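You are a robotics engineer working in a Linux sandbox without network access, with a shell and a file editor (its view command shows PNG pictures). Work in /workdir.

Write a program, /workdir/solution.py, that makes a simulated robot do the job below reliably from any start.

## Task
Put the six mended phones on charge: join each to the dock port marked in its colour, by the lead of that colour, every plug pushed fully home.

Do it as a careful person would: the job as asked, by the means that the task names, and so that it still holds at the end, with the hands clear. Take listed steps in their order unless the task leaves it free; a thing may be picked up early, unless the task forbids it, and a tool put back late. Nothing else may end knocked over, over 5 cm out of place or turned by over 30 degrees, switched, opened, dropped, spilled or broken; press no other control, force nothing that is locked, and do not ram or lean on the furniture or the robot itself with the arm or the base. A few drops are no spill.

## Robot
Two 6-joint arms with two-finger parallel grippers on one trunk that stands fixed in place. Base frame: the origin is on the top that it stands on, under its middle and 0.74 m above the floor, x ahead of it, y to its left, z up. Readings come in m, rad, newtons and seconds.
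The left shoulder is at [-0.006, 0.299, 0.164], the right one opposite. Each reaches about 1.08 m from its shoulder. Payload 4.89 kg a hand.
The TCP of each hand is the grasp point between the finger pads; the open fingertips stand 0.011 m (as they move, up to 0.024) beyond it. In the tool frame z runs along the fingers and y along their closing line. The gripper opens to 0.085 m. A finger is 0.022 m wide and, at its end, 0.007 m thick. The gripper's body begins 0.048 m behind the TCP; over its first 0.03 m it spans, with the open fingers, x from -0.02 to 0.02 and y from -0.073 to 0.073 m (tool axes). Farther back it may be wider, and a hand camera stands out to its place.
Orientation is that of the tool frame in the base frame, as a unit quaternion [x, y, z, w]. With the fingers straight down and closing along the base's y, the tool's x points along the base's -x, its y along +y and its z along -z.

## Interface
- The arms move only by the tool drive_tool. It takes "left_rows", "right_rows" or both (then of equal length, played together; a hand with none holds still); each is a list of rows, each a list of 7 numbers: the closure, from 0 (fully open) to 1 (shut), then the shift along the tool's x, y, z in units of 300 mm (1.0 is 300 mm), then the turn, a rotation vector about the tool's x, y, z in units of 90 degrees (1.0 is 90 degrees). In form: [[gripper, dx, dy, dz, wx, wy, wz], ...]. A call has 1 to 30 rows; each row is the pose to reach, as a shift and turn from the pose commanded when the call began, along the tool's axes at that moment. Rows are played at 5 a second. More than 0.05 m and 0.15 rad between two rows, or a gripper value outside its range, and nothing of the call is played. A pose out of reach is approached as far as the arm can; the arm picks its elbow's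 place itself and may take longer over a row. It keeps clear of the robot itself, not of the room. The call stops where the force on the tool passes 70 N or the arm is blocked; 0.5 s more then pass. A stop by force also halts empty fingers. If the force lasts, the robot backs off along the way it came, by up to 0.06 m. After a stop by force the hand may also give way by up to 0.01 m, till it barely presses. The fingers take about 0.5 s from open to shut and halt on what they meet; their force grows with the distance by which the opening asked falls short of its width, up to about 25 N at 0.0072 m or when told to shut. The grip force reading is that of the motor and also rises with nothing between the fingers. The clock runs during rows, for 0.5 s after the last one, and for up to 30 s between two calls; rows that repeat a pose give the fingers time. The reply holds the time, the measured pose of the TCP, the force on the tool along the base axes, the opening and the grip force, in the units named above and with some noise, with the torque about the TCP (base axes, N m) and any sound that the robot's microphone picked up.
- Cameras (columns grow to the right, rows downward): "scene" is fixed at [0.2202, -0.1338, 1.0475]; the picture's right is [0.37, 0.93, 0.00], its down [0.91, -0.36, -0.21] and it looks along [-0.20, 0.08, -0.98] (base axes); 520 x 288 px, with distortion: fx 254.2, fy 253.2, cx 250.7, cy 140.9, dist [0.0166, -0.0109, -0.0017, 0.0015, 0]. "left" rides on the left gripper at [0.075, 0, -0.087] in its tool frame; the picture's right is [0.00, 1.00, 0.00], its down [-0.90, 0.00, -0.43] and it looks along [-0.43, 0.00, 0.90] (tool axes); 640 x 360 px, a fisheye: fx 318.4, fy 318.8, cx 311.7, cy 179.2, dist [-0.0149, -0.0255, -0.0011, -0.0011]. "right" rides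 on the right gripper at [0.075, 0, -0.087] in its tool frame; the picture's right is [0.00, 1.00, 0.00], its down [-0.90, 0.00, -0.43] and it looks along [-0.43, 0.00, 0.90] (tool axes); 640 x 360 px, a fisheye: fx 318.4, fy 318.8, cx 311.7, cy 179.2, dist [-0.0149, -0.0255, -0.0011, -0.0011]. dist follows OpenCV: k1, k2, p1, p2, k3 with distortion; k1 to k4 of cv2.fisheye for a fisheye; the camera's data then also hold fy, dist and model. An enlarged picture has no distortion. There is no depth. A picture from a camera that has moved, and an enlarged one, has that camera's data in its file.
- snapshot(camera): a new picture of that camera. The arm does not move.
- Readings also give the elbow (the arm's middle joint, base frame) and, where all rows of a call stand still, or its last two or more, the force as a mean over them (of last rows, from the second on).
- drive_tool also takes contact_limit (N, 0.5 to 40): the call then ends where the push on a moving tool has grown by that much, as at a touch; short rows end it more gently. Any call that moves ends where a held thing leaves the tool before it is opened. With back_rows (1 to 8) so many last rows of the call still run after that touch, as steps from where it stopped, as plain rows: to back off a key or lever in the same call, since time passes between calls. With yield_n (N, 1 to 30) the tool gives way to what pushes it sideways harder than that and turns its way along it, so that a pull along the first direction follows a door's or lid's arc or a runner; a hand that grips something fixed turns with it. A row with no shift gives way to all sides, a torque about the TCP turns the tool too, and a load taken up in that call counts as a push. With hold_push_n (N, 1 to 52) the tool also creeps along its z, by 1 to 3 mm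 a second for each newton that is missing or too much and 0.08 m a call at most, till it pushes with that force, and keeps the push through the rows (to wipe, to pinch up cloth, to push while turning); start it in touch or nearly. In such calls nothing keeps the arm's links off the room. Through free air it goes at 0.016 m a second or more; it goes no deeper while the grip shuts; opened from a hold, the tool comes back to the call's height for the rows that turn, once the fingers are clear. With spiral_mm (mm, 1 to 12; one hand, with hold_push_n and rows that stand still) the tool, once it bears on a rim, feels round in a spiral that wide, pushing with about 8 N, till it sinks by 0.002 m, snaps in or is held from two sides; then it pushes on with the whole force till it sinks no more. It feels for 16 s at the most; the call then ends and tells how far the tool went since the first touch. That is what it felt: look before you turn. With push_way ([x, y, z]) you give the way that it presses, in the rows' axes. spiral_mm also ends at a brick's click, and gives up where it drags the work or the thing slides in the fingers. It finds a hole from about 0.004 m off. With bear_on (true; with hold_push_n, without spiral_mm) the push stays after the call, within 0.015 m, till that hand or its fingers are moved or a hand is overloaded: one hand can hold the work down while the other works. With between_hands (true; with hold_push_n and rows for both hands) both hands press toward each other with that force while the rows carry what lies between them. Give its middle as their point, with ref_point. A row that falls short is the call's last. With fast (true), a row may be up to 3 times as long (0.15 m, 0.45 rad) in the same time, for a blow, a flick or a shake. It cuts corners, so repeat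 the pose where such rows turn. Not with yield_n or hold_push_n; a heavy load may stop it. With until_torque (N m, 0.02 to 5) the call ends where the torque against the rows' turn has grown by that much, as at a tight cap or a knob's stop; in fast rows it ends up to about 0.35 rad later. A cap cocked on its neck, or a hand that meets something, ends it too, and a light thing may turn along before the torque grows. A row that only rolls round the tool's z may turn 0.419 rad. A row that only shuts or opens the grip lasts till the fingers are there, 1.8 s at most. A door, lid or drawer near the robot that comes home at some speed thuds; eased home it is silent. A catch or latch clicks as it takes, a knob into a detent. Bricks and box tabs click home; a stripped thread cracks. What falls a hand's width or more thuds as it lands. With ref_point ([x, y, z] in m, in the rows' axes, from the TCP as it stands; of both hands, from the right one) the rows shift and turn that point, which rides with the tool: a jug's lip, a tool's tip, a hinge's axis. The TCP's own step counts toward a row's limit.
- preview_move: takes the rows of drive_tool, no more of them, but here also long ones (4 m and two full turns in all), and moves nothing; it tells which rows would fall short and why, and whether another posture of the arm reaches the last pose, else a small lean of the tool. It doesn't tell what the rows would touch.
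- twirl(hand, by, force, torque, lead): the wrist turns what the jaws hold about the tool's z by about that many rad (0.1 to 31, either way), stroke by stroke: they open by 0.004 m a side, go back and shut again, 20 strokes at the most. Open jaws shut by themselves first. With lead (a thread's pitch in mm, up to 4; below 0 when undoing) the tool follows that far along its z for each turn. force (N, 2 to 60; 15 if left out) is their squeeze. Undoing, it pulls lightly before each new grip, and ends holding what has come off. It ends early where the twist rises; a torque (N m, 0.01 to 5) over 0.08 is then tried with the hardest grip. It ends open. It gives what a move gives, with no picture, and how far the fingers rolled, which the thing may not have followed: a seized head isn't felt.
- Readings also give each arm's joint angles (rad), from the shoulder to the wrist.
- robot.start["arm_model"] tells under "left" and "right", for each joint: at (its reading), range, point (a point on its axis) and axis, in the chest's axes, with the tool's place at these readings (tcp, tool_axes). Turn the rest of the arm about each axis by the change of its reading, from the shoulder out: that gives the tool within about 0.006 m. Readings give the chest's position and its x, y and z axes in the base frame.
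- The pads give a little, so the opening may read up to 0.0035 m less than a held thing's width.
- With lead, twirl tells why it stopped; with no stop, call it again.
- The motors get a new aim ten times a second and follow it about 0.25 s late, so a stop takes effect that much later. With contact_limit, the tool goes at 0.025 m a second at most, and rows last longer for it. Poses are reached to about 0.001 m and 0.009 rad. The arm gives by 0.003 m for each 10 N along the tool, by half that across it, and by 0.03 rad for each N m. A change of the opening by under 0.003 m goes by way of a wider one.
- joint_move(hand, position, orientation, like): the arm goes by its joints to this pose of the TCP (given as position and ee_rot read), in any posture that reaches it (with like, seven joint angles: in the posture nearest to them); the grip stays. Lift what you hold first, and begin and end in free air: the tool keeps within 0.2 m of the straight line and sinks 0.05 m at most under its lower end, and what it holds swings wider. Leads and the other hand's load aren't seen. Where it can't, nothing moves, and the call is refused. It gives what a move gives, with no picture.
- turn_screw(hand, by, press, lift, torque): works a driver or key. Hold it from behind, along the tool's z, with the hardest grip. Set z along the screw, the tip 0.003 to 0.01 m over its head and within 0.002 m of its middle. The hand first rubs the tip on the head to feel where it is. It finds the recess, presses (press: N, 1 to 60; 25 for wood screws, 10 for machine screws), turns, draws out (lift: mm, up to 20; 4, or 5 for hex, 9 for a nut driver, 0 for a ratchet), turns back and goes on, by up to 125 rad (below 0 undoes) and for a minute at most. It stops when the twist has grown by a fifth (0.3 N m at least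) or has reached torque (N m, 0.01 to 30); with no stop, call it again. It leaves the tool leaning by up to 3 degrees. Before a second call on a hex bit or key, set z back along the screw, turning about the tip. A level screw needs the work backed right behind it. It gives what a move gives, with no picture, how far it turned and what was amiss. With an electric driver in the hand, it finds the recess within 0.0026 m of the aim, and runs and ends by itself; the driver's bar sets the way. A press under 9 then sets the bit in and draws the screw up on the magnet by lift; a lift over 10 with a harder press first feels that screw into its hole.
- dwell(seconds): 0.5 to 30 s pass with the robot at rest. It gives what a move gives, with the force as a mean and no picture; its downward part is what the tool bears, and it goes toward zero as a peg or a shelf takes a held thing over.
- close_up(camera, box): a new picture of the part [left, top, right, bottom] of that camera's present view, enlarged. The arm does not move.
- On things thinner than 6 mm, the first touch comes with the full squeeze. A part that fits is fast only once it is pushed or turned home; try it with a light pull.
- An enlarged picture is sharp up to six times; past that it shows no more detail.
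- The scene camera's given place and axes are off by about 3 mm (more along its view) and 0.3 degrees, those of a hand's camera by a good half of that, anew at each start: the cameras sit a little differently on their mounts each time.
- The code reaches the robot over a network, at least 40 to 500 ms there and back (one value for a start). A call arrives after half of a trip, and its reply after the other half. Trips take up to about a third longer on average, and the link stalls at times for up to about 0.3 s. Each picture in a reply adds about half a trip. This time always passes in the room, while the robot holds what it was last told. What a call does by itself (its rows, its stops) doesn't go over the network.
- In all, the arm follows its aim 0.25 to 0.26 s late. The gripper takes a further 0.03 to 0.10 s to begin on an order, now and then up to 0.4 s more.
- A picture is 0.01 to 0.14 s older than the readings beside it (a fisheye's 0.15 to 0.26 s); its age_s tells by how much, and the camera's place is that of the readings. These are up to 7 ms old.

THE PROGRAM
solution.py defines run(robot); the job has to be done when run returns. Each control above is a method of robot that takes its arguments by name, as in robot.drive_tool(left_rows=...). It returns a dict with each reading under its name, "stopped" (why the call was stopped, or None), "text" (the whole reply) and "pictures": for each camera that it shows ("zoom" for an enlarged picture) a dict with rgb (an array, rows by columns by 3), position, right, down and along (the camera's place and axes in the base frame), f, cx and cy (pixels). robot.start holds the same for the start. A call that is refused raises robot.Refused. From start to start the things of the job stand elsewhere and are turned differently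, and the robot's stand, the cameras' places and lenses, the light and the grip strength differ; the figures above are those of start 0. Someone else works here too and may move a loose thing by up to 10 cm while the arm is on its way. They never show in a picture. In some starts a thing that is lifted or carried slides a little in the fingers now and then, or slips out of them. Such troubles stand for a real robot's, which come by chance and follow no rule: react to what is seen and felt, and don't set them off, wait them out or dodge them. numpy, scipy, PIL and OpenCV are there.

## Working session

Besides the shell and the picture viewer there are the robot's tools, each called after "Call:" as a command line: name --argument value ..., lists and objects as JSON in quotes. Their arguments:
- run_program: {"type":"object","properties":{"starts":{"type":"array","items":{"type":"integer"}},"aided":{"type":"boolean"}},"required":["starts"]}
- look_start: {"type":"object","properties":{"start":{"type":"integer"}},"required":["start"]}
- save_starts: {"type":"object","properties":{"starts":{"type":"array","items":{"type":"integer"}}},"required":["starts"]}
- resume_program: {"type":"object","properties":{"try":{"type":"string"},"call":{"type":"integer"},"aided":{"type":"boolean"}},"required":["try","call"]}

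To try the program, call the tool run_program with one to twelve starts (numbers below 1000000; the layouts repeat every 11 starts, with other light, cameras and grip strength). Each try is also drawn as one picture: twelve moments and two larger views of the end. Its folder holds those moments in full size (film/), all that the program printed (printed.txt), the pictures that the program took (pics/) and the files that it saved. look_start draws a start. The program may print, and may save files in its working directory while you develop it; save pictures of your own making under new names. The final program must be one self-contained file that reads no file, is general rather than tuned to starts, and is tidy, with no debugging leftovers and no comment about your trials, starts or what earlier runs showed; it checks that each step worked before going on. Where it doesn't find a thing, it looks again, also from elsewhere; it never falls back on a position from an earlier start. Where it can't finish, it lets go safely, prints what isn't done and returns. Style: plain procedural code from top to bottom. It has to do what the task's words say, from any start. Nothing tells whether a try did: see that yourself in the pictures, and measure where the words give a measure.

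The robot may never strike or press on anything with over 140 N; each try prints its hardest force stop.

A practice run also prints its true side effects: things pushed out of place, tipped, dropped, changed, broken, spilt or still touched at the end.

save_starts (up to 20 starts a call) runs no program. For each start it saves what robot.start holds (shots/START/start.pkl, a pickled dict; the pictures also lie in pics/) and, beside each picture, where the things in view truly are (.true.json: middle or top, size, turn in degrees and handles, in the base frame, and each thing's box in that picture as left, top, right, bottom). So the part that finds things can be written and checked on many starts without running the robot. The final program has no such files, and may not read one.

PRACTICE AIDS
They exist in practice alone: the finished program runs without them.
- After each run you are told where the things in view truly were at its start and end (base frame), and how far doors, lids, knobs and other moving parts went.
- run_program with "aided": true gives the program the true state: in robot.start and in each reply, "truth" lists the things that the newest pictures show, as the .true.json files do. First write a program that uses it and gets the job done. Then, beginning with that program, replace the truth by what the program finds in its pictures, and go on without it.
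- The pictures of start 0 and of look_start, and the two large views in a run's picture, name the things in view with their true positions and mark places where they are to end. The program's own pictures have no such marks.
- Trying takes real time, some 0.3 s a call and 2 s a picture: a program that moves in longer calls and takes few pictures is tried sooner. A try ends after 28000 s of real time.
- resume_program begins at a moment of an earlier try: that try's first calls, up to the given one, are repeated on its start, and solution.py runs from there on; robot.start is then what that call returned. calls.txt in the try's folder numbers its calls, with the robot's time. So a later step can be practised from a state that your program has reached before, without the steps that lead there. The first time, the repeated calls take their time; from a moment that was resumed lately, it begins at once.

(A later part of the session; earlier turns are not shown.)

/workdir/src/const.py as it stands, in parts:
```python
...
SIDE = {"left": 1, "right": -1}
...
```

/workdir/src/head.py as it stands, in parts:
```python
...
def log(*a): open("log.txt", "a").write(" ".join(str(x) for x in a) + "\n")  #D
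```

Call:
run_program --starts '[0,1,2,3,4,5,6,7,8,9,10]' --aided true

```text
start 0: the program ran to its end; ended at 991 s after 609 calls; force stops 0; side effects: none; picture: runs/018_start0/film.png
truly, at the start (base frame, m): red charging lead middle [0.084, 0.049, 0.002]; red small plug middle [0.171, 0.055, 0.004], turned -101.0 degrees; red large plug middle [0.162, 0.01, 0.005], turned -101.0 degrees; yellow charging lead middle [0.062, 0.281, 0.002]; yellow small plug middle [0.15, 0.274, 0.004], turned -109.0 degrees; yellow large plug middle [0.134, 0.231, 0.005], turned -109.0 degrees; green charging lead middle [0.1, -0.173, 0.002]; green small plug middle [0.166, -0.121, 0.004], turned -61.0 degrees; green large plug middle [0.189, -0.161, 0.005], turned -61.0 degrees; blue charging lead middle [0.067, 0.172, 0.002]; blue small plug middle [0.154, 0.18, 0.004], turned -99.0 degrees; blue large plug middle [0.146, 0.135, 0.005], turned -99.0 degrees; white charging lead middle [0.029, -0.268, 0.002]; white small plug middle [0.095, -0.211, 0.004], turned -65.0 degrees; white large plug middle [0.115, -0.253, 0.005], turned -65.0 degrees; purple charging lead middle [0.057, -0.07, 0.002]
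truly, at the end (base frame, m): red charging lead middle [0.131, 0.172, 0.035]; red small plug middle [0.208, 0.236, 0.07], turned -90.0 degrees; red large plug middle [0.208, 0.104, 0.031], turned -90.0 degrees; yellow charging lead middle [0.135, 0.173, 0.027]; yellow small plug middle [0.207, 0.148, 0.068], turned -91.0 degrees; yellow large plug middle [0.208, 0.192, 0.031], turned -90.0 degrees; green charging lead middle [0.129, 0.052, 0.033]; green small plug middle [0.208, 0.06, 0.07], turned -90.0 degrees; green large plug middle [0.208, 0.016, 0.031], turned -90.0 degrees; blue charging lead middle [0.13, -0.089, 0.03]; blue small plug middle [0.206, -0.028, 0.069], turned -87.0 degrees; blue large plug middle [0.207, -0.157, 0.03], turned -99.0 degrees; white charging lead middle [0.137, -0.093, 0.028]; white small plug middle [0.207, -0.116, 0.069], turned -90.0 degrees; white large plug middle [0.208, -0.072, 0.03], turned -90.0 degrees; purple charging lead middle [0.117, -0.228, 0.009]
Not plugged in: purple small plug

start 1: the program ran to its end; ended at 1107 s after 620 calls; force stops 0; side effects: none; picture: runs/018_start1/film.png
truly, at the start (base frame, m): red charging lead middle [0.017, 0.072, 0.002]; red small plug middle [0.102, 0.053, 0.004], turned -118.0 degrees; red large plug middle [0.081, 0.012, 0.005], turned -118.0 degrees; yellow charging lead middle [0.019, 0.234, 0.002]; yellow small plug middle [0.093, 0.281, 0.004], turned -73.0 degrees; yellow large plug middle [0.107, 0.237, 0.005], turned -73.0 degrees; green charging lead middle [0.109, -0.141, 0.002]; green small plug middle [0.194, -0.122, 0.004], turned -92.0 degrees; green large plug middle [0.193, -0.168, 0.005], turned -92.0 degrees; blue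 charging lead middle [0.113, 0.184, 0.002]; blue small plug middle [0.169, 0.251, 0.004], turned -55.0 degrees; blue large plug middle [0.196, 0.214, 0.005], turned -55.0 degrees; white charging lead middle [0.008, -0.215, 0.002]; white small plug middle [0.093, -0.195, 0.004], turned -92.0 degrees; white large plug middle [0.092, -0.241, 0.005], turned -92.0 degrees; purple charging lead middle [0.116, -0.002, 0.002]
truly, at the end (base frame, m): red charging lead middle [0.132, 0.171, 0.032]; red small plug middle [0.208, 0.235, 0.07], turned -90.0 degrees; red large plug middle [0.208, 0.104, 0.03], turned -92.0 degrees; yellow charging lead middle [0.137, 0.171, 0.03]; yellow small plug middle [0.208, 0.148, 0.07], turned -90.0 degrees; yellow large plug middle [0.208, 0.192, 0.03], turned -90.0 degrees; green charging lead middle [0.12, 0.042, 0.008]; green small plug middle [0.197, 0.077, 0.004], turned -90.0 degrees; green large plug middle [0.209, 0.016, 0.03], turned -90.0 degrees; blue charging lead middle [0.134, -0.087, 0.026]; blue small plug middle [0.208, -0.028, 0.069], turned -90.0 degrees; blue large plug middle [0.207, -0.159, 0.03], turned -91.0 degrees; white charging lead middle [0.122, -0.087, 0.016]; white small plug middle [0.155, -0.12, 0.009], turned -79.0 degrees; white large plug middle [0.209, -0.072, 0.03], turned -90.0 degrees; purple charging lead middle [0.142, -0.258, 0.029]
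Not plugged in: green small plug, white small plug

start 2: the program ran to its end; ended at 1204 s after 695 calls; force stops 0; side effects: none; picture: runs/018_start2/film.png
truly, at the start (base frame, m): red charging lead middle [0.013, 0.066, 0.003]; red small plug middle [0.098, 0.089, 0.004], turned -91.0 degrees; red large plug middle [0.099, 0.042, 0.005], turned -91.0 degrees; yellow charging lead middle [-0.005, 0.19, 0.002]; yellow small plug middle [0.049, 0.259, 0.004], turned -53.0 degrees; yellow large plug middle [0.077, 0.222, 0.005], turned -53.0 degrees; green charging lead middle [0.088, -0.184, 0.002]; green small plug middle [0.158, -0.135, 0.004], turned -66.0 degrees; green large plug middle [0.177, -0.177, 0.005], turned -66.0 degrees; blue charging lead middle [0.104, 0.099, 0.002]; blue small plug middle [0.19, 0.083, 0.004], turned -115.0 degrees; blue large plug middle [0.171, 0.041, 0.005], turned -115.0 degrees; white charging lead middle [0.002, -0.27, 0.002]; white small plug middle [0.075, -0.223, 0.004], turned -72.0 degrees; white large plug middle [0.09, -0.267, 0.005], turned -72.0 degrees; purple charging lead middle [0.103, -0.065, 0.002]
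truly, at the end (base frame, m): red charging lead middle [0.134, 0.174, 0.028]; red small plug middle [0.208, 0.235, 0.07], turned -90.0 degrees; red large plug middle [0.208, 0.104, 0.03], turned -90.0 degrees; yellow charging lead middle [0.139, 0.173, 0.028]; yellow small plug middle [0.208, 0.148, 0.069], turned -90.0 degrees; yellow large plug middle [0.208, 0.192, 0.03], turned -90.0 degrees; green charging lead middle [0.128, 0.049, 0.031]; green small plug middle [0.207, 0.059, 0.069], turned -89.0 degrees; green large plug middle [0.209, 0.016, 0.03], turned -90.0 degrees; blue charging lead middle [0.118, -0.053, 0.01]; blue small plug middle [0.201, -0.008, 0.004], turned -82.0 degrees; blue large plug middle [0.199, -0.101, 0.006], turned -100.0 degrees; white charging lead middle [0.124, -0.08, 0.011]; white small plug middle [0.158, -0.118, 0.007], turned -96.0 degrees; white large plug middle [0.209, -0.072, 0.03], turned -90.0 degrees; purple charging lead middle [0.129, -0.218, 0.029]
Not plugged in: blue small plug, white small plug

start 3: the program ran to its end; ended at 1014 s after 590 calls; force stops 0; side effects: none; picture: runs/018_start3/film.png
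truly, at the start (base frame, m): red charging lead middle [0.071, 0.064, 0.002]; red small plug middle [0.158, 0.055, 0.004], turned -108.0 degrees; red large plug middle [0.144, 0.014, 0.005], turned -111.0 degrees; yellow charging lead middle [0.081, 0.241, 0.002]; yellow small plug middle [0.147, 0.298, 0.004], turned -65.0 degrees; yellow large plug middle [0.167, 0.257, 0.005], turned -65.0 degrees; green charging lead middle [0.041, -0.153, 0.002]; green small plug middle [0.127, -0.136, 0.004], turned -94.0 degrees; green large plug middle [0.124, -0.182, 0.005], turned -94.0 degrees; blue charging lead middle [0.079, 0.148, 0.002]; blue small plug middle [0.159, 0.195, 0.004], turned -70.0 degrees; blue large plug middle [0.161, 0.147, 0.005], turned -69.0 degrees; white charging lead middle [0.108, -0.268, 0.002]; white small plug middle [0.183, -0.223, 0.004], turned -74.0 degrees; white large plug middle [0.196, -0.267, 0.005], turned -74.0 degrees; purple charging lead middle [0.024, -0.067, 0.002]
truly, at the end (base frame, m): red charging lead middle [0.133, 0.173, 0.028]; red small plug middle [0.207, 0.236, 0.069], turned -88.0 degrees; red large plug middle [0.208, 0.104, 0.03], turned -90.0 degrees; yellow charging lead middle [0.138, 0.172, 0.03]; yellow small plug middle [0.208, 0.148, 0.069], turned -90.0 degrees; yellow large plug middle [0.208, 0.192, 0.03], turned -90.0 degrees; green charging lead middle [0.128, 0.043, 0.031]; green small plug middle [0.208, 0.059, 0.072], turned -90.0 degrees; green large plug middle [0.209, 0.016, 0.03], turned -90.0 degrees; blue charging lead middle [0.131, -0.093, 0.036]; blue small plug middle [0.208, -0.028, 0.069], turned -90.0 degrees; blue large plug middle [0.209, -0.16, 0.03], turned -90.0 degrees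; white charging lead middle [0.136, -0.096, 0.03]; white small plug middle [0.208, -0.116, 0.069], turned -90.0 degrees; white large plug middle [0.209, -0.072, 0.03], turned -90.0 degrees; purple charging lead middle [0.129, -0.219, 0.029]
All six phones are on charge.

start 4: the program ran to its end; ended at 889 s after 565 calls; force stops 0; side effects: none; picture: runs/018_start4/film.png
truly, at the start (base frame, m): red charging lead middle [0.111, 0.072, 0.002]; red small plug middle [0.199, 0.064, 0.004], turned -110.0 degrees; red large plug middle [0.183, 0.021, 0.005], turned -110.0 degrees; yellow charging lead middle [0.106, 0.255, 0.002]; yellow small plug middle [0.174, 0.311, 0.004], turned -66.0 degrees; yellow large plug middle [0.193, 0.269, 0.005], turned -66.0 degrees; green charging lead middle [0.063, -0.117, 0.003]; green small plug middle [0.148, -0.136, 0.004], turned -118.0 degrees; green large plug middle [0.126, -0.177, 0.005], turned -118.0 degrees; blue charging lead middle [0.06, 0.149, 0.002]; blue small plug middle [0.126, 0.205, 0.004], turned -65.0 degrees; blue large plug middle [0.146, 0.163, 0.005], turned -65.0 degrees; white charging lead middle [0.114, -0.285, 0.002]; white small plug middle [0.197, -0.257, 0.004], turned -86.0 degrees; white large plug middle [0.2, -0.303, 0.005], turned -86.0 degrees; purple charging lead middle [0.064, -0.064, 0.003]
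truly, at the end (base frame, m): red charging lead middle [0.134, 0.174, 0.028]; red small plug middle [0.208, 0.235, 0.07], turned -90.0 degrees; red large plug middle [0.209, 0.104, 0.03], turned -90.0 degrees; yellow charging lead middle [0.131, 0.208, 0.009]; yellow small plug middle [0.198, 0.166, 0.004], turned -136.0 degrees; yellow large plug middle [0.208, 0.192, 0.03], turned -90.0 degrees; green charging lead middle [0.128, 0.044, 0.031]; green small plug middle [0.208, 0.06, 0.069], turned -90.0 degrees; green large plug middle [0.208, 0.016, 0.03], turned -90.0 degrees; blue charging lead middle [0.133, -0.091, 0.03]; blue small plug middle [0.208, -0.027, 0.069], turned -90.0 degrees; blue large plug middle [0.209, -0.16, 0.03], turned -90.0 degrees; white charging lead middle [0.128, -0.058, 0.009]; white small plug middle [0.173, -0.117, 0.004], turned -157.0 degrees; white large plug middle [0.208, -0.072, 0.03], turned -90.0 degrees; purple charging lead middle [0.116, -0.229, 0.008]
Not plugged in: yellow small plug, purple small plug, white small plug

start 5: the program ran to its end; ended at 1029 s after 604 calls; force stops 0; side effects: none; picture: runs/018_start5/film.png
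truly, at the start (base frame, m): red charging lead middle [0.104, 0.004, 0.002]; red small plug middle [0.171, 0.06, 0.004], turned -65.0 degrees; red large plug middle [0.191, 0.018, 0.005], turned -65.0 degrees; yellow charging lead middle [-0.009, 0.278, 0.002]; yellow small plug middle [0.078, 0.263, 0.004], turned -115.0 degrees; yellow large plug middle [0.059, 0.221, 0.005], turned -115.0 degrees; green charging lead middle [-0.018, -0.126, 0.002]; green small plug middle [0.065, -0.1, 0.004], turned -88.0 degrees; green large plug middle [0.067, -0.146, 0.005], turned -88.0 degrees; blue charging lead middle [-0.013, 0.15, 0.002]; blue small plug middle [0.075, 0.145, 0.004], turned -108.0 degrees; blue large plug middle [0.06, 0.101, 0.005], turned -108.0 degrees; white charging lead middle [0.029, -0.266, 0.002]; white small plug middle [0.09, -0.203, 0.004], turned -59.0 degrees; white large plug middle [0.113, -0.243, 0.005], turned -59.0 degrees; purple charging lead middle [0.113, -0.079, 0.002]
truly, at the end (base frame, m): red charging lead middle [0.134, 0.175, 0.028]; red small plug middle [0.208, 0.236, 0.07], turned -90.0 degrees; red large plug middle [0.208, 0.104, 0.03], turned -90.0 degrees; yellow charging lead middle [0.139, 0.173, 0.028]; yellow small plug middle [0.207, 0.148, 0.069], turned -90.0 degrees; yellow large plug middle [0.208, 0.192, 0.03], turned -90.0 degrees; green charging lead middle [0.128, 0.043, 0.03]; green small plug middle [0.207, 0.06, 0.069], turned -90.0 degrees; green large plug middle [0.208, 0.016, 0.03], turned -90.0 degrees; blue charging lead middle [0.133, -0.091, 0.031]; blue small plug middle [0.208, -0.028, 0.07], turned -90.0 degrees; blue large plug middle [0.208, -0.16, 0.03], turned -90.0 degrees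; white charging lead middle [0.128, -0.058, 0.009]; white small plug middle [0.169, -0.12, 0.004], turned -161.0 degrees; white large plug middle [0.208, -0.072, 0.03], turned -90.0 degrees; purple charging lead middle [0.118, -0.228, 0.008]
Not plugged in: purple small plug, white small plug

start 6: the program ran to its end; ended at 924 s after 585 calls; force stops 0; side effects: none; picture: runs/018_start6/film.png
truly, at the start (base frame, m): red charging lead middle [0.05, 0.071, 0.003]; red small plug middle [0.137, 0.064, 0.004], turned -111.0 degrees; red large plug middle [0.121, 0.021, 0.005], turned -109.0 degrees; yellow charging lead middle [0.032, 0.235, 0.003]; yellow small plug middle [0.119, 0.26, 0.004], turned -89.0 degrees; yellow large plug middle [0.115, 0.202, 0.005], turned -95.0 degrees; green charging lead middle [0.075, -0.101, 0.002]; green small plug middle [0.159, -0.127, 0.004], turned -123.0 degrees; green large plug middle [0.134, -0.166, 0.005], turned -122.0 degrees; blue charging lead middle [0.104, 0.194, 0.002]; blue small plug middle [0.181, 0.229, 0.004], turned -85.0 degrees; blue large plug middle [0.194, 0.182, 0.005], turned -83.0 degrees; white charging lead middle [0.06, -0.272, 0.002]; white small plug middle [0.137, -0.229, 0.004], turned -76.0 degrees; white large plug middle [0.148, -0.274, 0.005], turned -76.0 degrees; purple charging lead middle [0.111, 0.011, 0.002]
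truly, at the end (base frame, m): red charging lead middle [0.134, 0.174, 0.028]; red small plug middle [0.208, 0.236, 0.07], turned -90.0 degrees; red large plug middle [0.208, 0.104, 0.03], turned -90.0 degrees; yellow charging lead middle [0.13, 0.207, 0.009]; yellow small plug middle [0.193, 0.162, 0.004], turned -142.0 degrees; yellow large plug middle [0.208, 0.192, 0.03], turned -90.0 degrees; green charging lead middle [0.128, 0.044, 0.03]; green small plug middle [0.208, 0.06, 0.069], turned -90.0 degrees; green large plug middle [0.208, 0.016, 0.03], turned -90.0 degrees; blue charging lead middle [0.132, -0.088, 0.029]; blue small plug middle [0.208, -0.028, 0.069], turned -90.0 degrees; blue large plug middle [0.207, -0.157, 0.03], turned -99.0 degrees; white charging lead middle [0.138, -0.095, 0.031]; white small plug middle [0.208, -0.116, 0.07], turned -90.0 degrees; white large plug middle [0.208, -0.072, 0.03], turned -90.0 degrees; purple charging lead middle [0.115, -0.23, 0.008]
Not plugged in: yellow small plug, purple small plug

start 7: the program ran to its end; ended at 1019 s after 589 calls; force stops 0; side effects: none; picture: runs/018_start7/film.png
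truly, at the start (base frame, m): red charging lead middle [0.104, 0.017, 0.002]; red small plug middle [0.185, 0.052, 0.004], turned -82.0 degrees; red large plug middle [0.192, 0.007, 0.005], turned -82.0 degrees; yellow charging lead middle [0.071, 0.283, 0.002]; yellow small plug middle [0.159, 0.285, 0.004], turned -103.0 degrees; yellow large plug middle [0.148, 0.241, 0.005], turned -103.0 degrees; green charging lead middle [-0.023, -0.086, 0.002]; green small plug middle [0.059, -0.054, 0.004], turned -84.0 degrees; green large plug middle [0.064, -0.1, 0.005], turned -84.0 degrees; blue charging lead middle [0.08, 0.178, 0.002]; blue small plug middle [0.166, 0.166, 0.004], turned -113.0 degrees; blue large plug middle [0.148, 0.123, 0.005], turned -113.0 degrees; white charging lead middle [0.054, -0.249, 0.002]; white small plug middle [0.137, -0.276, 0.004], turned -123.0 degrees; white large plug middle [0.112, -0.314, 0.005], turned -123.0 degrees; purple charging lead middle [0.117, -0.129, 0.002]
truly, at the end (base frame, m): red charging lead middle [0.111, 0.152, 0.01]; red small plug middle [0.164, 0.242, 0.004], turned -56.0 degrees; red large plug middle [0.208, 0.105, 0.03], turned -95.0 degrees; yellow charging lead middle [0.128, 0.206, 0.008]; yellow small plug middle [0.166, 0.141, 0.004], turned -163.0 degrees; yellow large plug middle [0.208, 0.192, 0.03], turned -90.0 degrees; green charging lead middle [0.118, 0.037, 0.008]; green small plug middle [0.193, 0.074, 0.004], turned -87.0 degrees; green large plug middle [0.208, 0.016, 0.03], turned -90.0 degrees; blue charging lead middle [0.103, -0.13, 0.009]; blue small plug middle [0.132, -0.028, 0.004], turned -36.0 degrees; blue large plug middle [0.208, -0.16, 0.03], turned -90.0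 degrees; white charging lead middle [0.14, -0.098, 0.028]; white small plug middle [0.208, -0.116, 0.07], turned -90.0 degrees; white large plug middle [0.208, -0.072, 0.031], turned -89.0 degrees; purple charging lead middle [0.134, -0.221, 0.033]
Not plugged in: red small plug, yellow small plug, green small plug, blue small plug

start 8: the program ran to its end; ended at 1331 s after 616 calls; force stops 0; side effects: none; picture: runs/018_start8/film.png
truly, at the start (base frame, m): red charging lead middle [0.07, 0.057, 0.002]; red small plug middle [0.158, 0.06, 0.004], turned -103.0 degrees; red large plug middle [0.148, 0.015, 0.005], turned -103.0 degrees; yellow charging lead middle [0.013, 0.267, 0.002]; yellow small plug middle [0.096, 0.297, 0.004], turned -85.0 degrees; yellow large plug middle [0.1, 0.251, 0.005], turned -85.0 degrees; green charging lead middle [-0.011, -0.073, 0.003]; green small plug middle [0.076, -0.056, 0.004], turned -92.0 degrees; green large plug middle [0.07, -0.1, 0.005], turned -92.0 degrees; blue charging lead middle [0.026, 0.164, 0.002]; blue small plug middle [0.112, 0.18, 0.004], turned -95.0 degrees; blue large plug middle [0.108, 0.134, 0.005], turned -95.0 degrees; white charging lead middle [0.121, -0.241, 0.002]; white small plug middle [0.2, -0.278, 0.004], turned -130.0 degrees; white large plug middle [0.171, -0.313, 0.005], turned -130.0 degrees; purple charging lead middle [0.072, -0.06, 0.002]
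truly, at the end (base frame, m): red charging lead middle [0.133, 0.178, 0.028]; red small plug middle [0.208, 0.236, 0.069], turned -90.0 degrees; red large plug middle [0.207, 0.106, 0.03], turned -98.0 degrees; yellow charging lead middle [0.138, 0.175, 0.029]; yellow small plug middle [0.208, 0.148, 0.069], turned -90.0 degrees; yellow large plug middle [0.208, 0.192, 0.03], turned -90.0 degrees; green charging lead middle [0.13, 0.033, 0.028]; green small plug middle [0.208, 0.06, 0.069], turned -90.0 degrees; green large plug middle [0.208, 0.016, 0.03], turned -90.0 degrees; blue charging lead middle [0.089, -0.091, 0.01]; blue small plug middle [0.135, 0.02, 0.006], turned -36.0 degrees; blue large plug middle [0.17, -0.153, 0.014], turned -102.0 degrees; white charging lead middle [0.136, -0.098, 0.031]; white small plug middle [0.207, -0.116, 0.07], turned -90.0 degrees; white large plug middle [0.208, -0.071, 0.031], turned -92.0 degrees; purple charging lead middle [0.129, -0.218, 0.029]
Not plugged in: blue large plug, blue small plug

start 9: the program ran to its end; ended at 1081 s after 553 calls; force stops 0; side effects: none; picture: runs/018_start9/film.png
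truly, at the start (base frame, m): red charging lead middle [0.024, 0.067, 0.002]; red small plug middle [0.112, 0.073, 0.004], turned -101.0 degrees; red large plug middle [0.103, 0.028, 0.005], turned -101.0 degrees; yellow charging lead middle [0.016, 0.239, 0.003]; yellow small plug middle [0.103, 0.267, 0.004], turned -86.0 degrees; yellow large plug middle [0.098, 0.211, 0.005], turned -92.0 degrees; green charging lead middle [0.084, -0.161, 0.002]; green small plug middle [0.17, -0.145, 0.004], turned -95.0 degrees; green large plug middle [0.166, -0.191, 0.005], turned -96.0 degrees; blue charging lead middle [0.105, 0.208, 0.002]; blue small plug middle [0.192, 0.201, 0.004], turned -110.0 degrees; blue large plug middle [0.177, 0.157, 0.005], turned -109.0 degrees; white charging lead middle [0.022, -0.216, 0.002]; white small plug middle [0.107, -0.235, 0.004], turned -118.0 degrees; white large plug middle [0.086, -0.276, 0.005], turned -118.0 degrees; purple charging lead middle [0.116, -0.088, 0.002]
truly, at the end (base frame, m): red charging lead middle [0.113, 0.12, 0.01]; red small plug middle [0.175, 0.182, 0.005], turned -68.0 degrees; red large plug middle [0.208, 0.104, 0.03], turned -90.0 degrees; yellow charging lead middle [0.129, 0.215, 0.009]; yellow small plug middle [0.173, 0.147, 0.004], turned -156.0 degrees; yellow large plug middle [0.206, 0.194, 0.03], turned -98.0 degrees; green charging lead middle [0.128, 0.044, 0.029]; green small plug middle [0.207, 0.06, 0.069], turned -90.0 degrees; green large plug middle [0.209, 0.016, 0.03], turned -90.0 degrees; blue charging lead middle [0.133, -0.091, 0.032]; blue small plug middle [0.208, -0.028, 0.07], turned -90.0 degrees; blue large plug middle [0.208, -0.16, 0.031], turned -90.0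 degrees; white charging lead middle [0.127, -0.058, 0.01]; white small plug middle [0.191, -0.096, 0.004], turned -138.0 degrees; white large plug middle [0.208, -0.072, 0.031], turned -90.0 degrees; purple charging lead middle [0.115, -0.23, 0.008]
Not plugged in: red small plug, yellow small plug, purple small plug, white small plug

start 10: the program ran to its end; ended at 1188 s after 652 calls; force stops 0; side effects: none; picture: runs/018_start10/film.png
truly, at the start (base frame, m): red charging lead middle [0.099, 0.058, 0.002]; red small plug middle [0.183, 0.084, 0.004], turned -88.0 degrees; red large plug middle [0.185, 0.038, 0.005], turned -88.0 degrees; yellow charging lead middle [-0.033, 0.185, 0.002]; yellow small plug middle [0.054, 0.198, 0.004], turned -96.0 degrees; yellow large plug middle [0.049, 0.152, 0.005], turned -96.0 degrees; green charging lead middle [0.03, -0.164, 0.003]; green small plug middle [0.115, -0.139, 0.004], turned -89.0 degrees; green large plug middle [0.113, -0.187, 0.005], turned -88.0 degrees; blue charging lead middle [0.108, 0.17, 0.003]; blue small plug middle [0.156, 0.238, 0.004], turned -53.0 degrees; blue large plug middle [0.184, 0.201, 0.005], turned -53.0 degrees; white charging lead middle [0.097, -0.276, 0.002]; white small plug middle [0.177, -0.241, 0.004], turned -81.0 degrees; white large plug middle [0.184, -0.287, 0.005], turned -81.0 degrees; purple charging lead middle [0.116, -0.187, 0.002]
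truly, at the end (base frame, m): red charging lead middle [0.133, 0.176, 0.027]; red small plug middle [0.208, 0.236, 0.069], turned -90.0 degrees; red large plug middle [0.208, 0.105, 0.029], turned -93.0 degrees; yellow charging lead middle [0.139, 0.173, 0.029]; yellow small plug middle [0.208, 0.148, 0.069], turned -90.0 degrees; yellow large plug middle [0.208, 0.192, 0.03], turned -90.0 degrees; green charging lead middle [0.129, 0.045, 0.028]; green small plug middle [0.208, 0.06, 0.069], turned -90.0 degrees; green large plug middle [0.208, 0.016, 0.03], turned -90.0 degrees; blue charging lead middle [0.134, -0.094, 0.037]; blue small plug middle [0.208, -0.029, 0.07], turned -90.0 degrees; blue large plug middle [0.209, -0.16, 0.03], turned -90.0 degrees; white charging lead middle [0.138, -0.098, 0.029]; white small plug middle [0.208, -0.116, 0.07], turned -90.0 degrees; white large plug middle [0.208, -0.072, 0.03], turned -90.0 degrees; purple charging lead middle [0.129, -0.219, 0.029]
All six phones are on charge.
```

```bash
cd /workdir; cat > fl.py <<'E'
import sys,glob,re
# one line per step
for d in sorted(glob.glob('/workdir/runs/'+sys.argv[1]+'*')):
    allsteps=len(sys.argv)>2; out=[]; cur=None; v=0; seq=[]
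    for l in open(d+'/log.txt'):
        l=re.sub(r'np.float64\(([-0-9.]{1,5})[0-9e-]*\)',r'\1',l.rstrip())
        if l.startswith('    view'): v=int(l.split()[1])
        elif l.startswith('STEP'):
            m=re.findall(r"'(\w+)'",l); cur=['v%d'%v, ' '.join(m) ]
            if 'None' in l: out.append('  v%d END lost %s'%(v,m))
        elif l.startswith('  look'):
            m=re.match(r'  look \w+ \w+ \[\s*(\S+)\s+(\S+)\s+\S+\s*\] (\S+) (\S+) (\S+) \((\S+),.*?\) (.*)',l); cur.append('v%d look(%.0f,%.0f,%.0f°%s s%s c%s)'%(v,float(m[1]),float(m[2]),float(m[3]),' SIDE' if float(m[4]) else '',m[5],m[6]))
        elif l.startswith(('  short','  no reach','  note')): cur and cur.append(l.strip())
        elif l.startswith('  grip'): cur.append('v%d grip'%v+re.sub(r'\s+',' ',l.split('->')[1].split('[(')[0].replace('[]','')))
        elif l.startswith(('  touch','  pushed')): cur.append(' '.join(l.split('[')[0].split()))
        elif 'heard' in l and 'snap' not in l: (cur or out).append('v%d '%v+l[l.index("['"):][:70])
        elif 'stopped' in l and 'changed by' not in l and 'sank' not in l and cur: cur.append(l[l.index('stopped'):][:90])
        elif l.startswith(('DONE','FAILED')):
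            m=re.findall(r"'(\w+)'",l); seq.append(m[0][0].upper()+m[1][0]+m[2][0]+('' if m[3]=='port' else '>')+('!' if l[0]=='F' else ''))
            odd=l[0]=='F' or any('heard' in c or 'stopped' in c or 'pushed False' in c or 'note' in c for c in cur) or any(c.startswith('short') and float(c.split()[1])>2 for c in cur)
            if odd or allsteps: out.append('  '+l[0]+' '+' | '.join(cur))
            cur=None
    print(d.split('/')[-1],' '.join(seq)); 
    if out: print('\n'.join(out))
E
python fl.py 018 | cut -c1-210
```

```text
018_start0 Lpl> Rrl> Rgl Lwl Lbl Lpl Ryl Rrl Rws! Rys Rgs Lws Lps! Lbs Rrs Lps! Lps! Lps!
  F v65 | right white small port | v68 look(180,-111,-61° s0.97 c0.0) | short 1.3
  F v83 | left purple small port | v86 look(187,-193,2° s0.87 c0.0) | short 0.2
  F v97 | left purple small port | v100 look(190,-188,4° s0.87 c0.070) | short 11.1
  F v103 | left purple small port | v106 look(191,-187,4° s0.87 c0.002) | short 6.5
  F v109 | left purple small port | v112 look(190,-187,4° s0.87 c0.005) | short 7.7
  v115 END lost []
018_start1 Lpl> Rgl> Lwl Lpl Rbl Ryl Rrl Rgl Rws! Rgs! Rys Lws! Lgs! Lps Lbs Rrs Rgs! Rws!
  F v65 | right white small port | v68 look(174,-114,-65° s0.93 c0.0) | short 0.2
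  F v71 | right green small port | v74 look(190,70,2° s0.87 c0.0) | short -0.5
  F v81 | left white small port | v84 look(180,-113,-63° s0.94 c0.0) | short -0.3 | v85 grip [ 17.0859 0.3238 -22.7867] -3.0 0.74  | touch 2.1 | pushed False 2.6 | v86 grip [ 17.4213 0.4813 -22.148 ] -7.4 0.76 
  F v89 | left green small port | no reach
  F v106 | right green small port | no reach
  F v111 | right white small port | v114 look(185,-115,-15° s0.84 c0.0) | short 0.5 | v115 grip [ 21.8119 0.3937 -20.1724] -1.9 0.69  | touch 7.8 | pushed False 14.3 | v116 grip [ 22.4088 0.5425 -20.8667] -2.6 
018_start10 Lpl> Rrl> Rgl! Lwl Lpl Rbl Ryl Rrl Lgl Lps Lws Lys! Lgs! Rgs! Rys Rrs Rbs Rgs! Lgs
  F v23 | right green large port | v26 look(123,-114,54° s0.65 c0.072) | short -0.2 | v27 grip [ 16.9883 -0.1925 -16.9643] -2.9 0.79  | touch 3.9 | pushed False 9.9 | v28 grip [ 16.2254 -0.14 -16.2647] -2.1 0.8
  D v78 | left white small port | v81 look(183,-104,-56° s0.98 c0.0) | short 0.2 | v82 grip [ 14.1062 -0.3937 -22.9709] -3.7 0.58  | touch -0.3 | pushed False 0.2 | v83 grip [ 13.1079 -0.5512 -21.5428] -5.2 0.6
  F v83 | left yellow small port | v86 look(172,145,-68° s0.87 c0.0) | short 14.7
  F v89 | left green small port | v92 look(188,79,8° s0.85 c0.0) | short -0.3
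  F v95 | right green small port | v98 look(191,82,11° s0.84 c0.0) | no reach
  F v113 | right green small port | v116 look(191,82,11° s0.87 c0.0) | no reach
018_start2 Lpl> Lwl Rbl> Rbl Rrl> Ryl Rrl Lgl Lpl Lys Lws! Lps Lgs Rws! Rrs Rbs! Lbs! Lbs! Rbs!
  D v60 | left green large port | v63 look(176,-176,24° s0.85 c0.567) | short -0.3 | v63 ['heard: pop'] | v64 grip [ 18.0711 0.5075 -20.1513] -0.4 0.81  | touch 1.9 | pushed True 9.8
  F v78 | left white small port | v81 look(147,-159,-82° s0.9 c0.547) | short 3.4 | v82 grip [ 15.0174 1.085 -21.4582] -8.2 0.67 
  F v93 | right white small port | v96 look(170,-127,-27° s0.98 c0.342) | short 0.0 | v97 grip [ 14.7149 -0.1838 -23.2498] 6.9 0.75  | touch 3.9 | pushed False 4.3 | v98 grip [ 15.6011 -0.49 -24.0378] 6.9 0.74 
  F v111 | right blue small port white | no reach
  F v121 | left blue small port white | no reach
  F v131 | left blue small port white | no reach
  F v141 | right blue small port white | no reach
018_start3 Lpl> Lwl Lpl Lrl> Lgl Lbl Ryl Lrl Lws! Lys Lps! Lgs Rws! Rbs Rrs Rws Lps
  D v31 | left green large port | v34 look(124,-182,-4° s0.86 c0.800) | short 2.8 | v35 grip [ 17.1219 0.1925 -24.0581] 2.6 0.82  | touch 0.7 | pushed True 11.1
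  F v70 | left white small port | v73 look(172,-116,-66° s0.92 c0.0) | short 4.6
  F v80 | left purple small port | v83 look(186,-188,5° s0.87 c0.0) | short -0.4 | stopped in row 3 (left hand): the held thing left the tool; the commanded pose is now the 
  F v90 | right white small port | v93 look(172,-117,-66° s0.93 c0.0) | short 18.6
  D v104 | right white small port | v107 look(173,-117,-66° s0.92 c0.0) | short 3.6 | v108 grip [ 15.6159 -0.21 -23.1024] 1.0 0.67  | touch -2.3 | pushed True 7.5
018_start4 Lpl> Rrl> Rgl Lwl Lbl Lpl Ryl Rrl Rws! Rgs Rys! Lys! Lps! Lws! Lbs Rrs Rys!
  F v65 | right white small port | v68 look(173,-118,-66° s0.97 c0.0) | short 9.3
  F v75 | right yellow small port | v78 look(179,151,-64° s0.88 c0.0) | short 0.1
  F v81 | left yellow small port | v84 look(188,157,-57° s0.83 c0.0) | short -0.1
  F v87 | left purple small port | v90 look(186,-191,2° s0.86 c0.0) | short 0.1
  F v93 | left white small port | v96 look(172,-118,-66° s0.94 c0.0) | short 16.9
  F v107 | right yellow small port | no reach
018_start5 Lpl> Rrl> Rgl Lwl Lbl Lpl Ryl Rrl Rgs! Rws! Rys Lps! Lws! Lgs Lbs Rrs Rws! Lws!
  F v65 | right green small port | v68 look(192,68,4° s0.86 c0.025) | short 0.9
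  F v71 | right white small port | v74 look(169,-121,-70° s0.96 c0.0) | short 8.8
  F v81 | left purple small port | v84 look(187,-193,1° s0.86 c0.0) | short -0.3
  F v87 | left white small port | v90 look(168,-121,-71° s0.97 c0.0) | short 9.2
  F v105 | right white small port | v108 look(170,-121,-71° s0.96 c0.0) | short 12.0
  F v111 | left white small port | v114 look(168,-121,-71° s0.97 c0.0) | short 12.5
018_start6 Lpl> Rrl> Lgl Lwl Lbl Lpl Ryl Rrl Rws Rys! Rgs Lps! Lys! Lbs Rrs Rys! Lys! Lps!
  F v69 | right yellow small port | v72 look(182,153,-59° s0.88 c0.0) | short 0.5
  F v79 | left purple small port | v82 look(186,-191,3° s0.87 c0.0) | short 0.6
  F v85 | left yellow small port | v88 look(184,157,-58° s0.85 c0.0) | short 0.2
  F v99 | right yellow small port | no reach
  F v104 | left yellow small port | no reach
  F v109 | left purple small port | v112 look(187,-185,7° s0.86 c0.0) | short 5.8
018_start7 Lpl> Rrl> Rgl Lwl! Lwl! Lws Lpl Rwl Rbl Ryl Rrl Rys! Rws Rgs! Lps Lgs! Lys!
  F v30 | left white large port | no reach
  F v35 | left white large port | no reach
  F v79 | right yellow small port | v82 look(166,139,-74° s0.88 c0.0) | short 5.3
  D v85 | right white small port | v88 look(177,-110,-66° s0.96 c0.0) | short 0.4 | v89 grip [ 17.1032 0.245 -22.5666] -3.2 0.68  | touch 3.9 | pushed False 4.5 | v90 grip [ 16.1797 0.4112 -23.0104] 0.4 0.71  |
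  F v91 | right green small port | v94 look(191,67,4° s0.87 c0.0) | short -0.0
  F v101 | left green small port | v104 look(194,74,4° s0.87 c0.065) | short 10.4
  F v107 | left yellow small port | v110 look(165,140,-73° s0.88 c0.0) | short 4.7
018_start8 Lpl> Rrl> Rgl Lwl Lbl! Lpl Ryl Rrl Rys Rws Rgs! Lps Lgs! Rrs Rgs! Lgs! Lgs
  D v30 | left white large port | v33 look(171,-314,-40° s0.92 c0.0) | short 0.0 | v34 grip [ 17.4983 0.3063 -21.7226] -6.0 0.77  | touch 0.0 | pushed False 7.5 | v35 grip [ 17.1445 -0.4812 -21.95 ] -5.4 0.79  
  F v38 | left blue large port | v41 look(108,134,-5° s0.85 c0.0) | short 0.2 | v42 grip [ 16.0041 -0.6475 -22.0211] -1.7 0.71  | touch 1.7 | pushed False 5.6 | v43 grip [ 17.6262 -0.2712 -24.8979] 4.3 0.69  | 
  D v72 | right white small port | v75 look(183,-105,-59° s0.93 c0.0) | short -0.5 | v76 grip [ 15.9331 -0.665 -21.8399] -2.7 0.68  | touch 0.2 | pushed False 0.8 | v77 grip [ 14.9045 -0.7438 -20.7354] -2.9 0.7
  F v77 | right green small port | v80 look(190,76,10° s0.88 c0.470) | short 9.1
  F v87 | left green small port | v90 look(189,76,10° s0.87 c0.0) | short 0.5
  F v97 | right green small port | v100 look(191,76,11° s0.86 c0.070) | short 7.8
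  F v103 | left green small port | v106 look(190,76,11° s0.87 c0.0) | short 0.2
  v113 END lost []
018_start9 Lpl> Lwl Rrl> Lgl Lbl Lpl Ryl Rrl Rws! Rys! Rgs Lys! Lps! Lws! Lbs Rrs!
  D v13 | left white large port | v16 look(86,-275,-28° s0.92 c0.0) | short 0.3 | v17 grip [ 17.7351 0.77 -24.9564] 2.4 0.77  | touch 1.2 | pushed False 10.6 | v18 grip [ 17.9724 0.5513 -25.5022] -0.4 0.77  | t
  F v66 | right white small port | no reach
  F v71 | right yellow small port | v74 look(172,145,-66° s0.88 c0.010) | short 4.1
  F v86 | left yellow small port white | v89 look(172,146,-67° s0.88 c0.0) | short 14.6
  F v92 | left purple small port | v95 look(185,-190,3° s0.86 c0.0) | short 0.1
  F v98 | left white small port | no reach
  F v107 | right red small port | v110 look(173,178,12° s0.82 c0.712) | short 5.4
```

```bash
cd /workdir; cat > raw.sh <<'E'
#!/bin/bash
# raw log from view $2 for $3 lines
awk -v V=$2 -v N=$3 '/^    view/{if($2==V) on=1} on&&n++<N' /workdir/runs/$1/log.txt | grep -v "preview every\|^      " | sed 's/  */ /g; s/np.float64(\([0-9.]\{1,6\}\)[0-9]*)/\1/g; s/ real [0-9.]*//; s/stopped in row//; s/the force on the tool changed by as much.*/TOUCH/; s/; the command.*\[/ [/' | cut -c1-${4:-170}
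E
chmod +x raw.sh; ./raw.sh 018_start0 86 14; ./raw.sh 018_start4 78 14 | tail -6;  ./raw.sh 018_start9 17 26; grep -h "preview" runs/018_start9/log.txt | sort | uniq -c | sort -rn | head -3 | cut -c1-200
```

```text
 view 86
 look purple small [ 187.4 -193.2 3.5] 2.0 0.0 0.87 (0.0, 0.0218, 0.0) []
 l [ 0.1827 -0.198 0.118 ] [-7. 0. 11.] err [ 0.5 -0.2 0.2] F [0.4, -0.5, 0.1] w 0.0275 t 751.7 
 l [ 0.1827 -0.198 0.0405] [-7. 0. 11.] err [ 0.5 -0.3 0.1] F [-1.1, 0.6, -1.0] w 0.0275 t 755.9 
 l [ 0.1827 -0.198 0.0275] [-7. 0. 11.] err [0.2 0.1 0.2] F [0.7, 0.4, -0.2] w 0.0275 t 758.7 
 short 0.2
 l [ 0.1827 -0.198 0.0275] [-7. 0. 11.] err [ 0.3 -0.7 3.5] F [-1.4, -0.2, 6.8] w 0.0002 t 759.8 
 l [ 0.1827 -0.198 0.0275] [-7. 0. 11.] err [ 0.3 -0.6 3.6] F [-0.3, 0.3, -0.3] w 0.0102 t 761.4 
 l [ 0.183 -0.1986 0.128 ] [-7. -0. 11.] err [-0.2 -0.6 -3.4] F [0.5, -0.3, -0.5] w 0.0102 t 764.0 
FAILED ('left', 'purple', 'small', 'port')
 r [0.1729 0.1529 0.0272] [-63. 0. 11.] err [0.1 0.3 0.1] F [0.1, -1.2, 1.4] w 0.0242 t 651.2 
 short 0.1
 r [0.1729 0.1529 0.0272] [-63. 0. 11.] err [0.4 1.1 2.7] F [2.3, -0.7, 7.8] w 0.0003 t 652.4 
 r [0.1729 0.1529 0.0272] [-63. 0. 11.] err [0.4 1.1 2.8] F [-0.6, 0.1, 0.2] w 0.0098 t 654.0 
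 r [0.1733 0.154 0.128 ] [-63. -0. 12.] err [ 0.4 -1.9 -4. ] F [0.4, 0.6, 0.4] w 0.0098 t 656.5 
FAILED ('right', 'yellow', 'small', 'port')
 view 17
 grip [ 17.3707 0. -23.8363] -> [ 17.7351 0.77 -24.9564] 2.4 0.77 [([0.163, -0.072, 0.032], -90.0, 90)]
 l [ 0.1866 -0.0725 0.0545] [-0. -2. 0.] err [ 0. -0.2 -0.9] F [-0.3, 0.9, -0.7] w 0.0163 t 159.5 
 l [ 0.2026 -0.0725 0.0545] [-0. -2. 0.] err [-9.8 0.5 -0.2] F [-0.7, 0.5, 0.2] w 0.0163 t 162.0  8 (left hand): TOUCH
 touch 1.2 [ 1.2085 0.5252 -0.2201]
 l [ 0.1928 -0.0726 0.0543] [-0. -2. 0.] err [9.4 1.1 1.9] F [-1.2, 0.8, 0.1] w 0.0159 t 169.8  3 (left hand): it sank and bears again, or is held from two sides [0.0092,
 pushed False 10.6 [10.6085 1.0252 1.6799]
 l [ 0.1856 -0.0715 0.0562] [ 0. 6. -2.] err [ 0.6 0.5 -0.5] F [-0.5, 1.1, 0.0] w 0.0159 t 172.3 
 l [ 0.1553 -0.0725 0.056 ] [-0. -2. 0.] err [-0.5 0.6 1.4] F [0.0, -0.6, -0.2] w 0.0159 t 174.8 
 view 18
 grip [ 17.7351 0.77 -24.9564] -> [ 17.9724 0.5513 -25.5022] -0.4 0.77 [([0.161, -0.072, 0.034], -90.0, 92)]
 l [ 0.1876 -0.0723 0.0575] [-0. 0. 0.] err [-0.4 0.1 -0.3] F [-0.5, -0.3, -0.9] w 0.0159 t 178.1 
 l [ 0.2036 -0.0723 0.0575] [-0. 0. 0.] err [-9.3 -0.3 -0.7] F [-0.8, 0.4, -1.0] w 0.0159 t 180.6  8 (left hand): TOUCH
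 touch 1.7 [ 1.7097 -0.2935 -0.676 ]
 l [ 0.1943 -0.0723 0.0574] [-0. 0. 0.] err [10.2 0.8 -1.1] F [-0.2, 1.1, 0.3] w 0.0159 t 186.3  3 (left hand): it sank and bears again, or is held from two sides [0.0099
 pushed True 11.9 [11.9097 0.8065 -1.176 ]
 l [ 0.2045 -0.0715 0.0563] [-0. 5. -1.] err [ 0. 0. -0.1] F [0.0, -0.3, -0.5] w 0.0260 t 187.8 
 l [ 0.2005 -0.0715 0.128 ] [-0. 5. -1.] err [-0.3 -0.6 -1.5] F [-0.4, -0.8, 0.8] w 0.0260 t 190.4 
DONE ('left', 'white', 'large', 'port')
 l [ 0.2 -0.1955 0.3 ] [ 0. 15. 0.] err [-0.6 0.4 0.7] F [-0.2, -0.2, -0.6] w 0.0852 t 193.5 
 view 19
 l [0.2 0. 0.3] [ 0. 15. 0.] err [ 0.4 -2.7 -0.2] F [0.1, 0.3, -1.0] w 0.0852 t 197.0 
 view 20
    146     preview every row is in reach
      1     preview left hand would fall short: row 8, 9 (row 8: the arm would meet the robot's body; short by 0.007 m and 0.017 rad; no clear posture reaches the last pose from here; it does with the
      1     preview left hand would fall short: row 7 (row 7: the arm would meet the robot's body; short by 0.011 m and 0.0 rad; no clear posture reaches the last pose from here; it does with the tool
```

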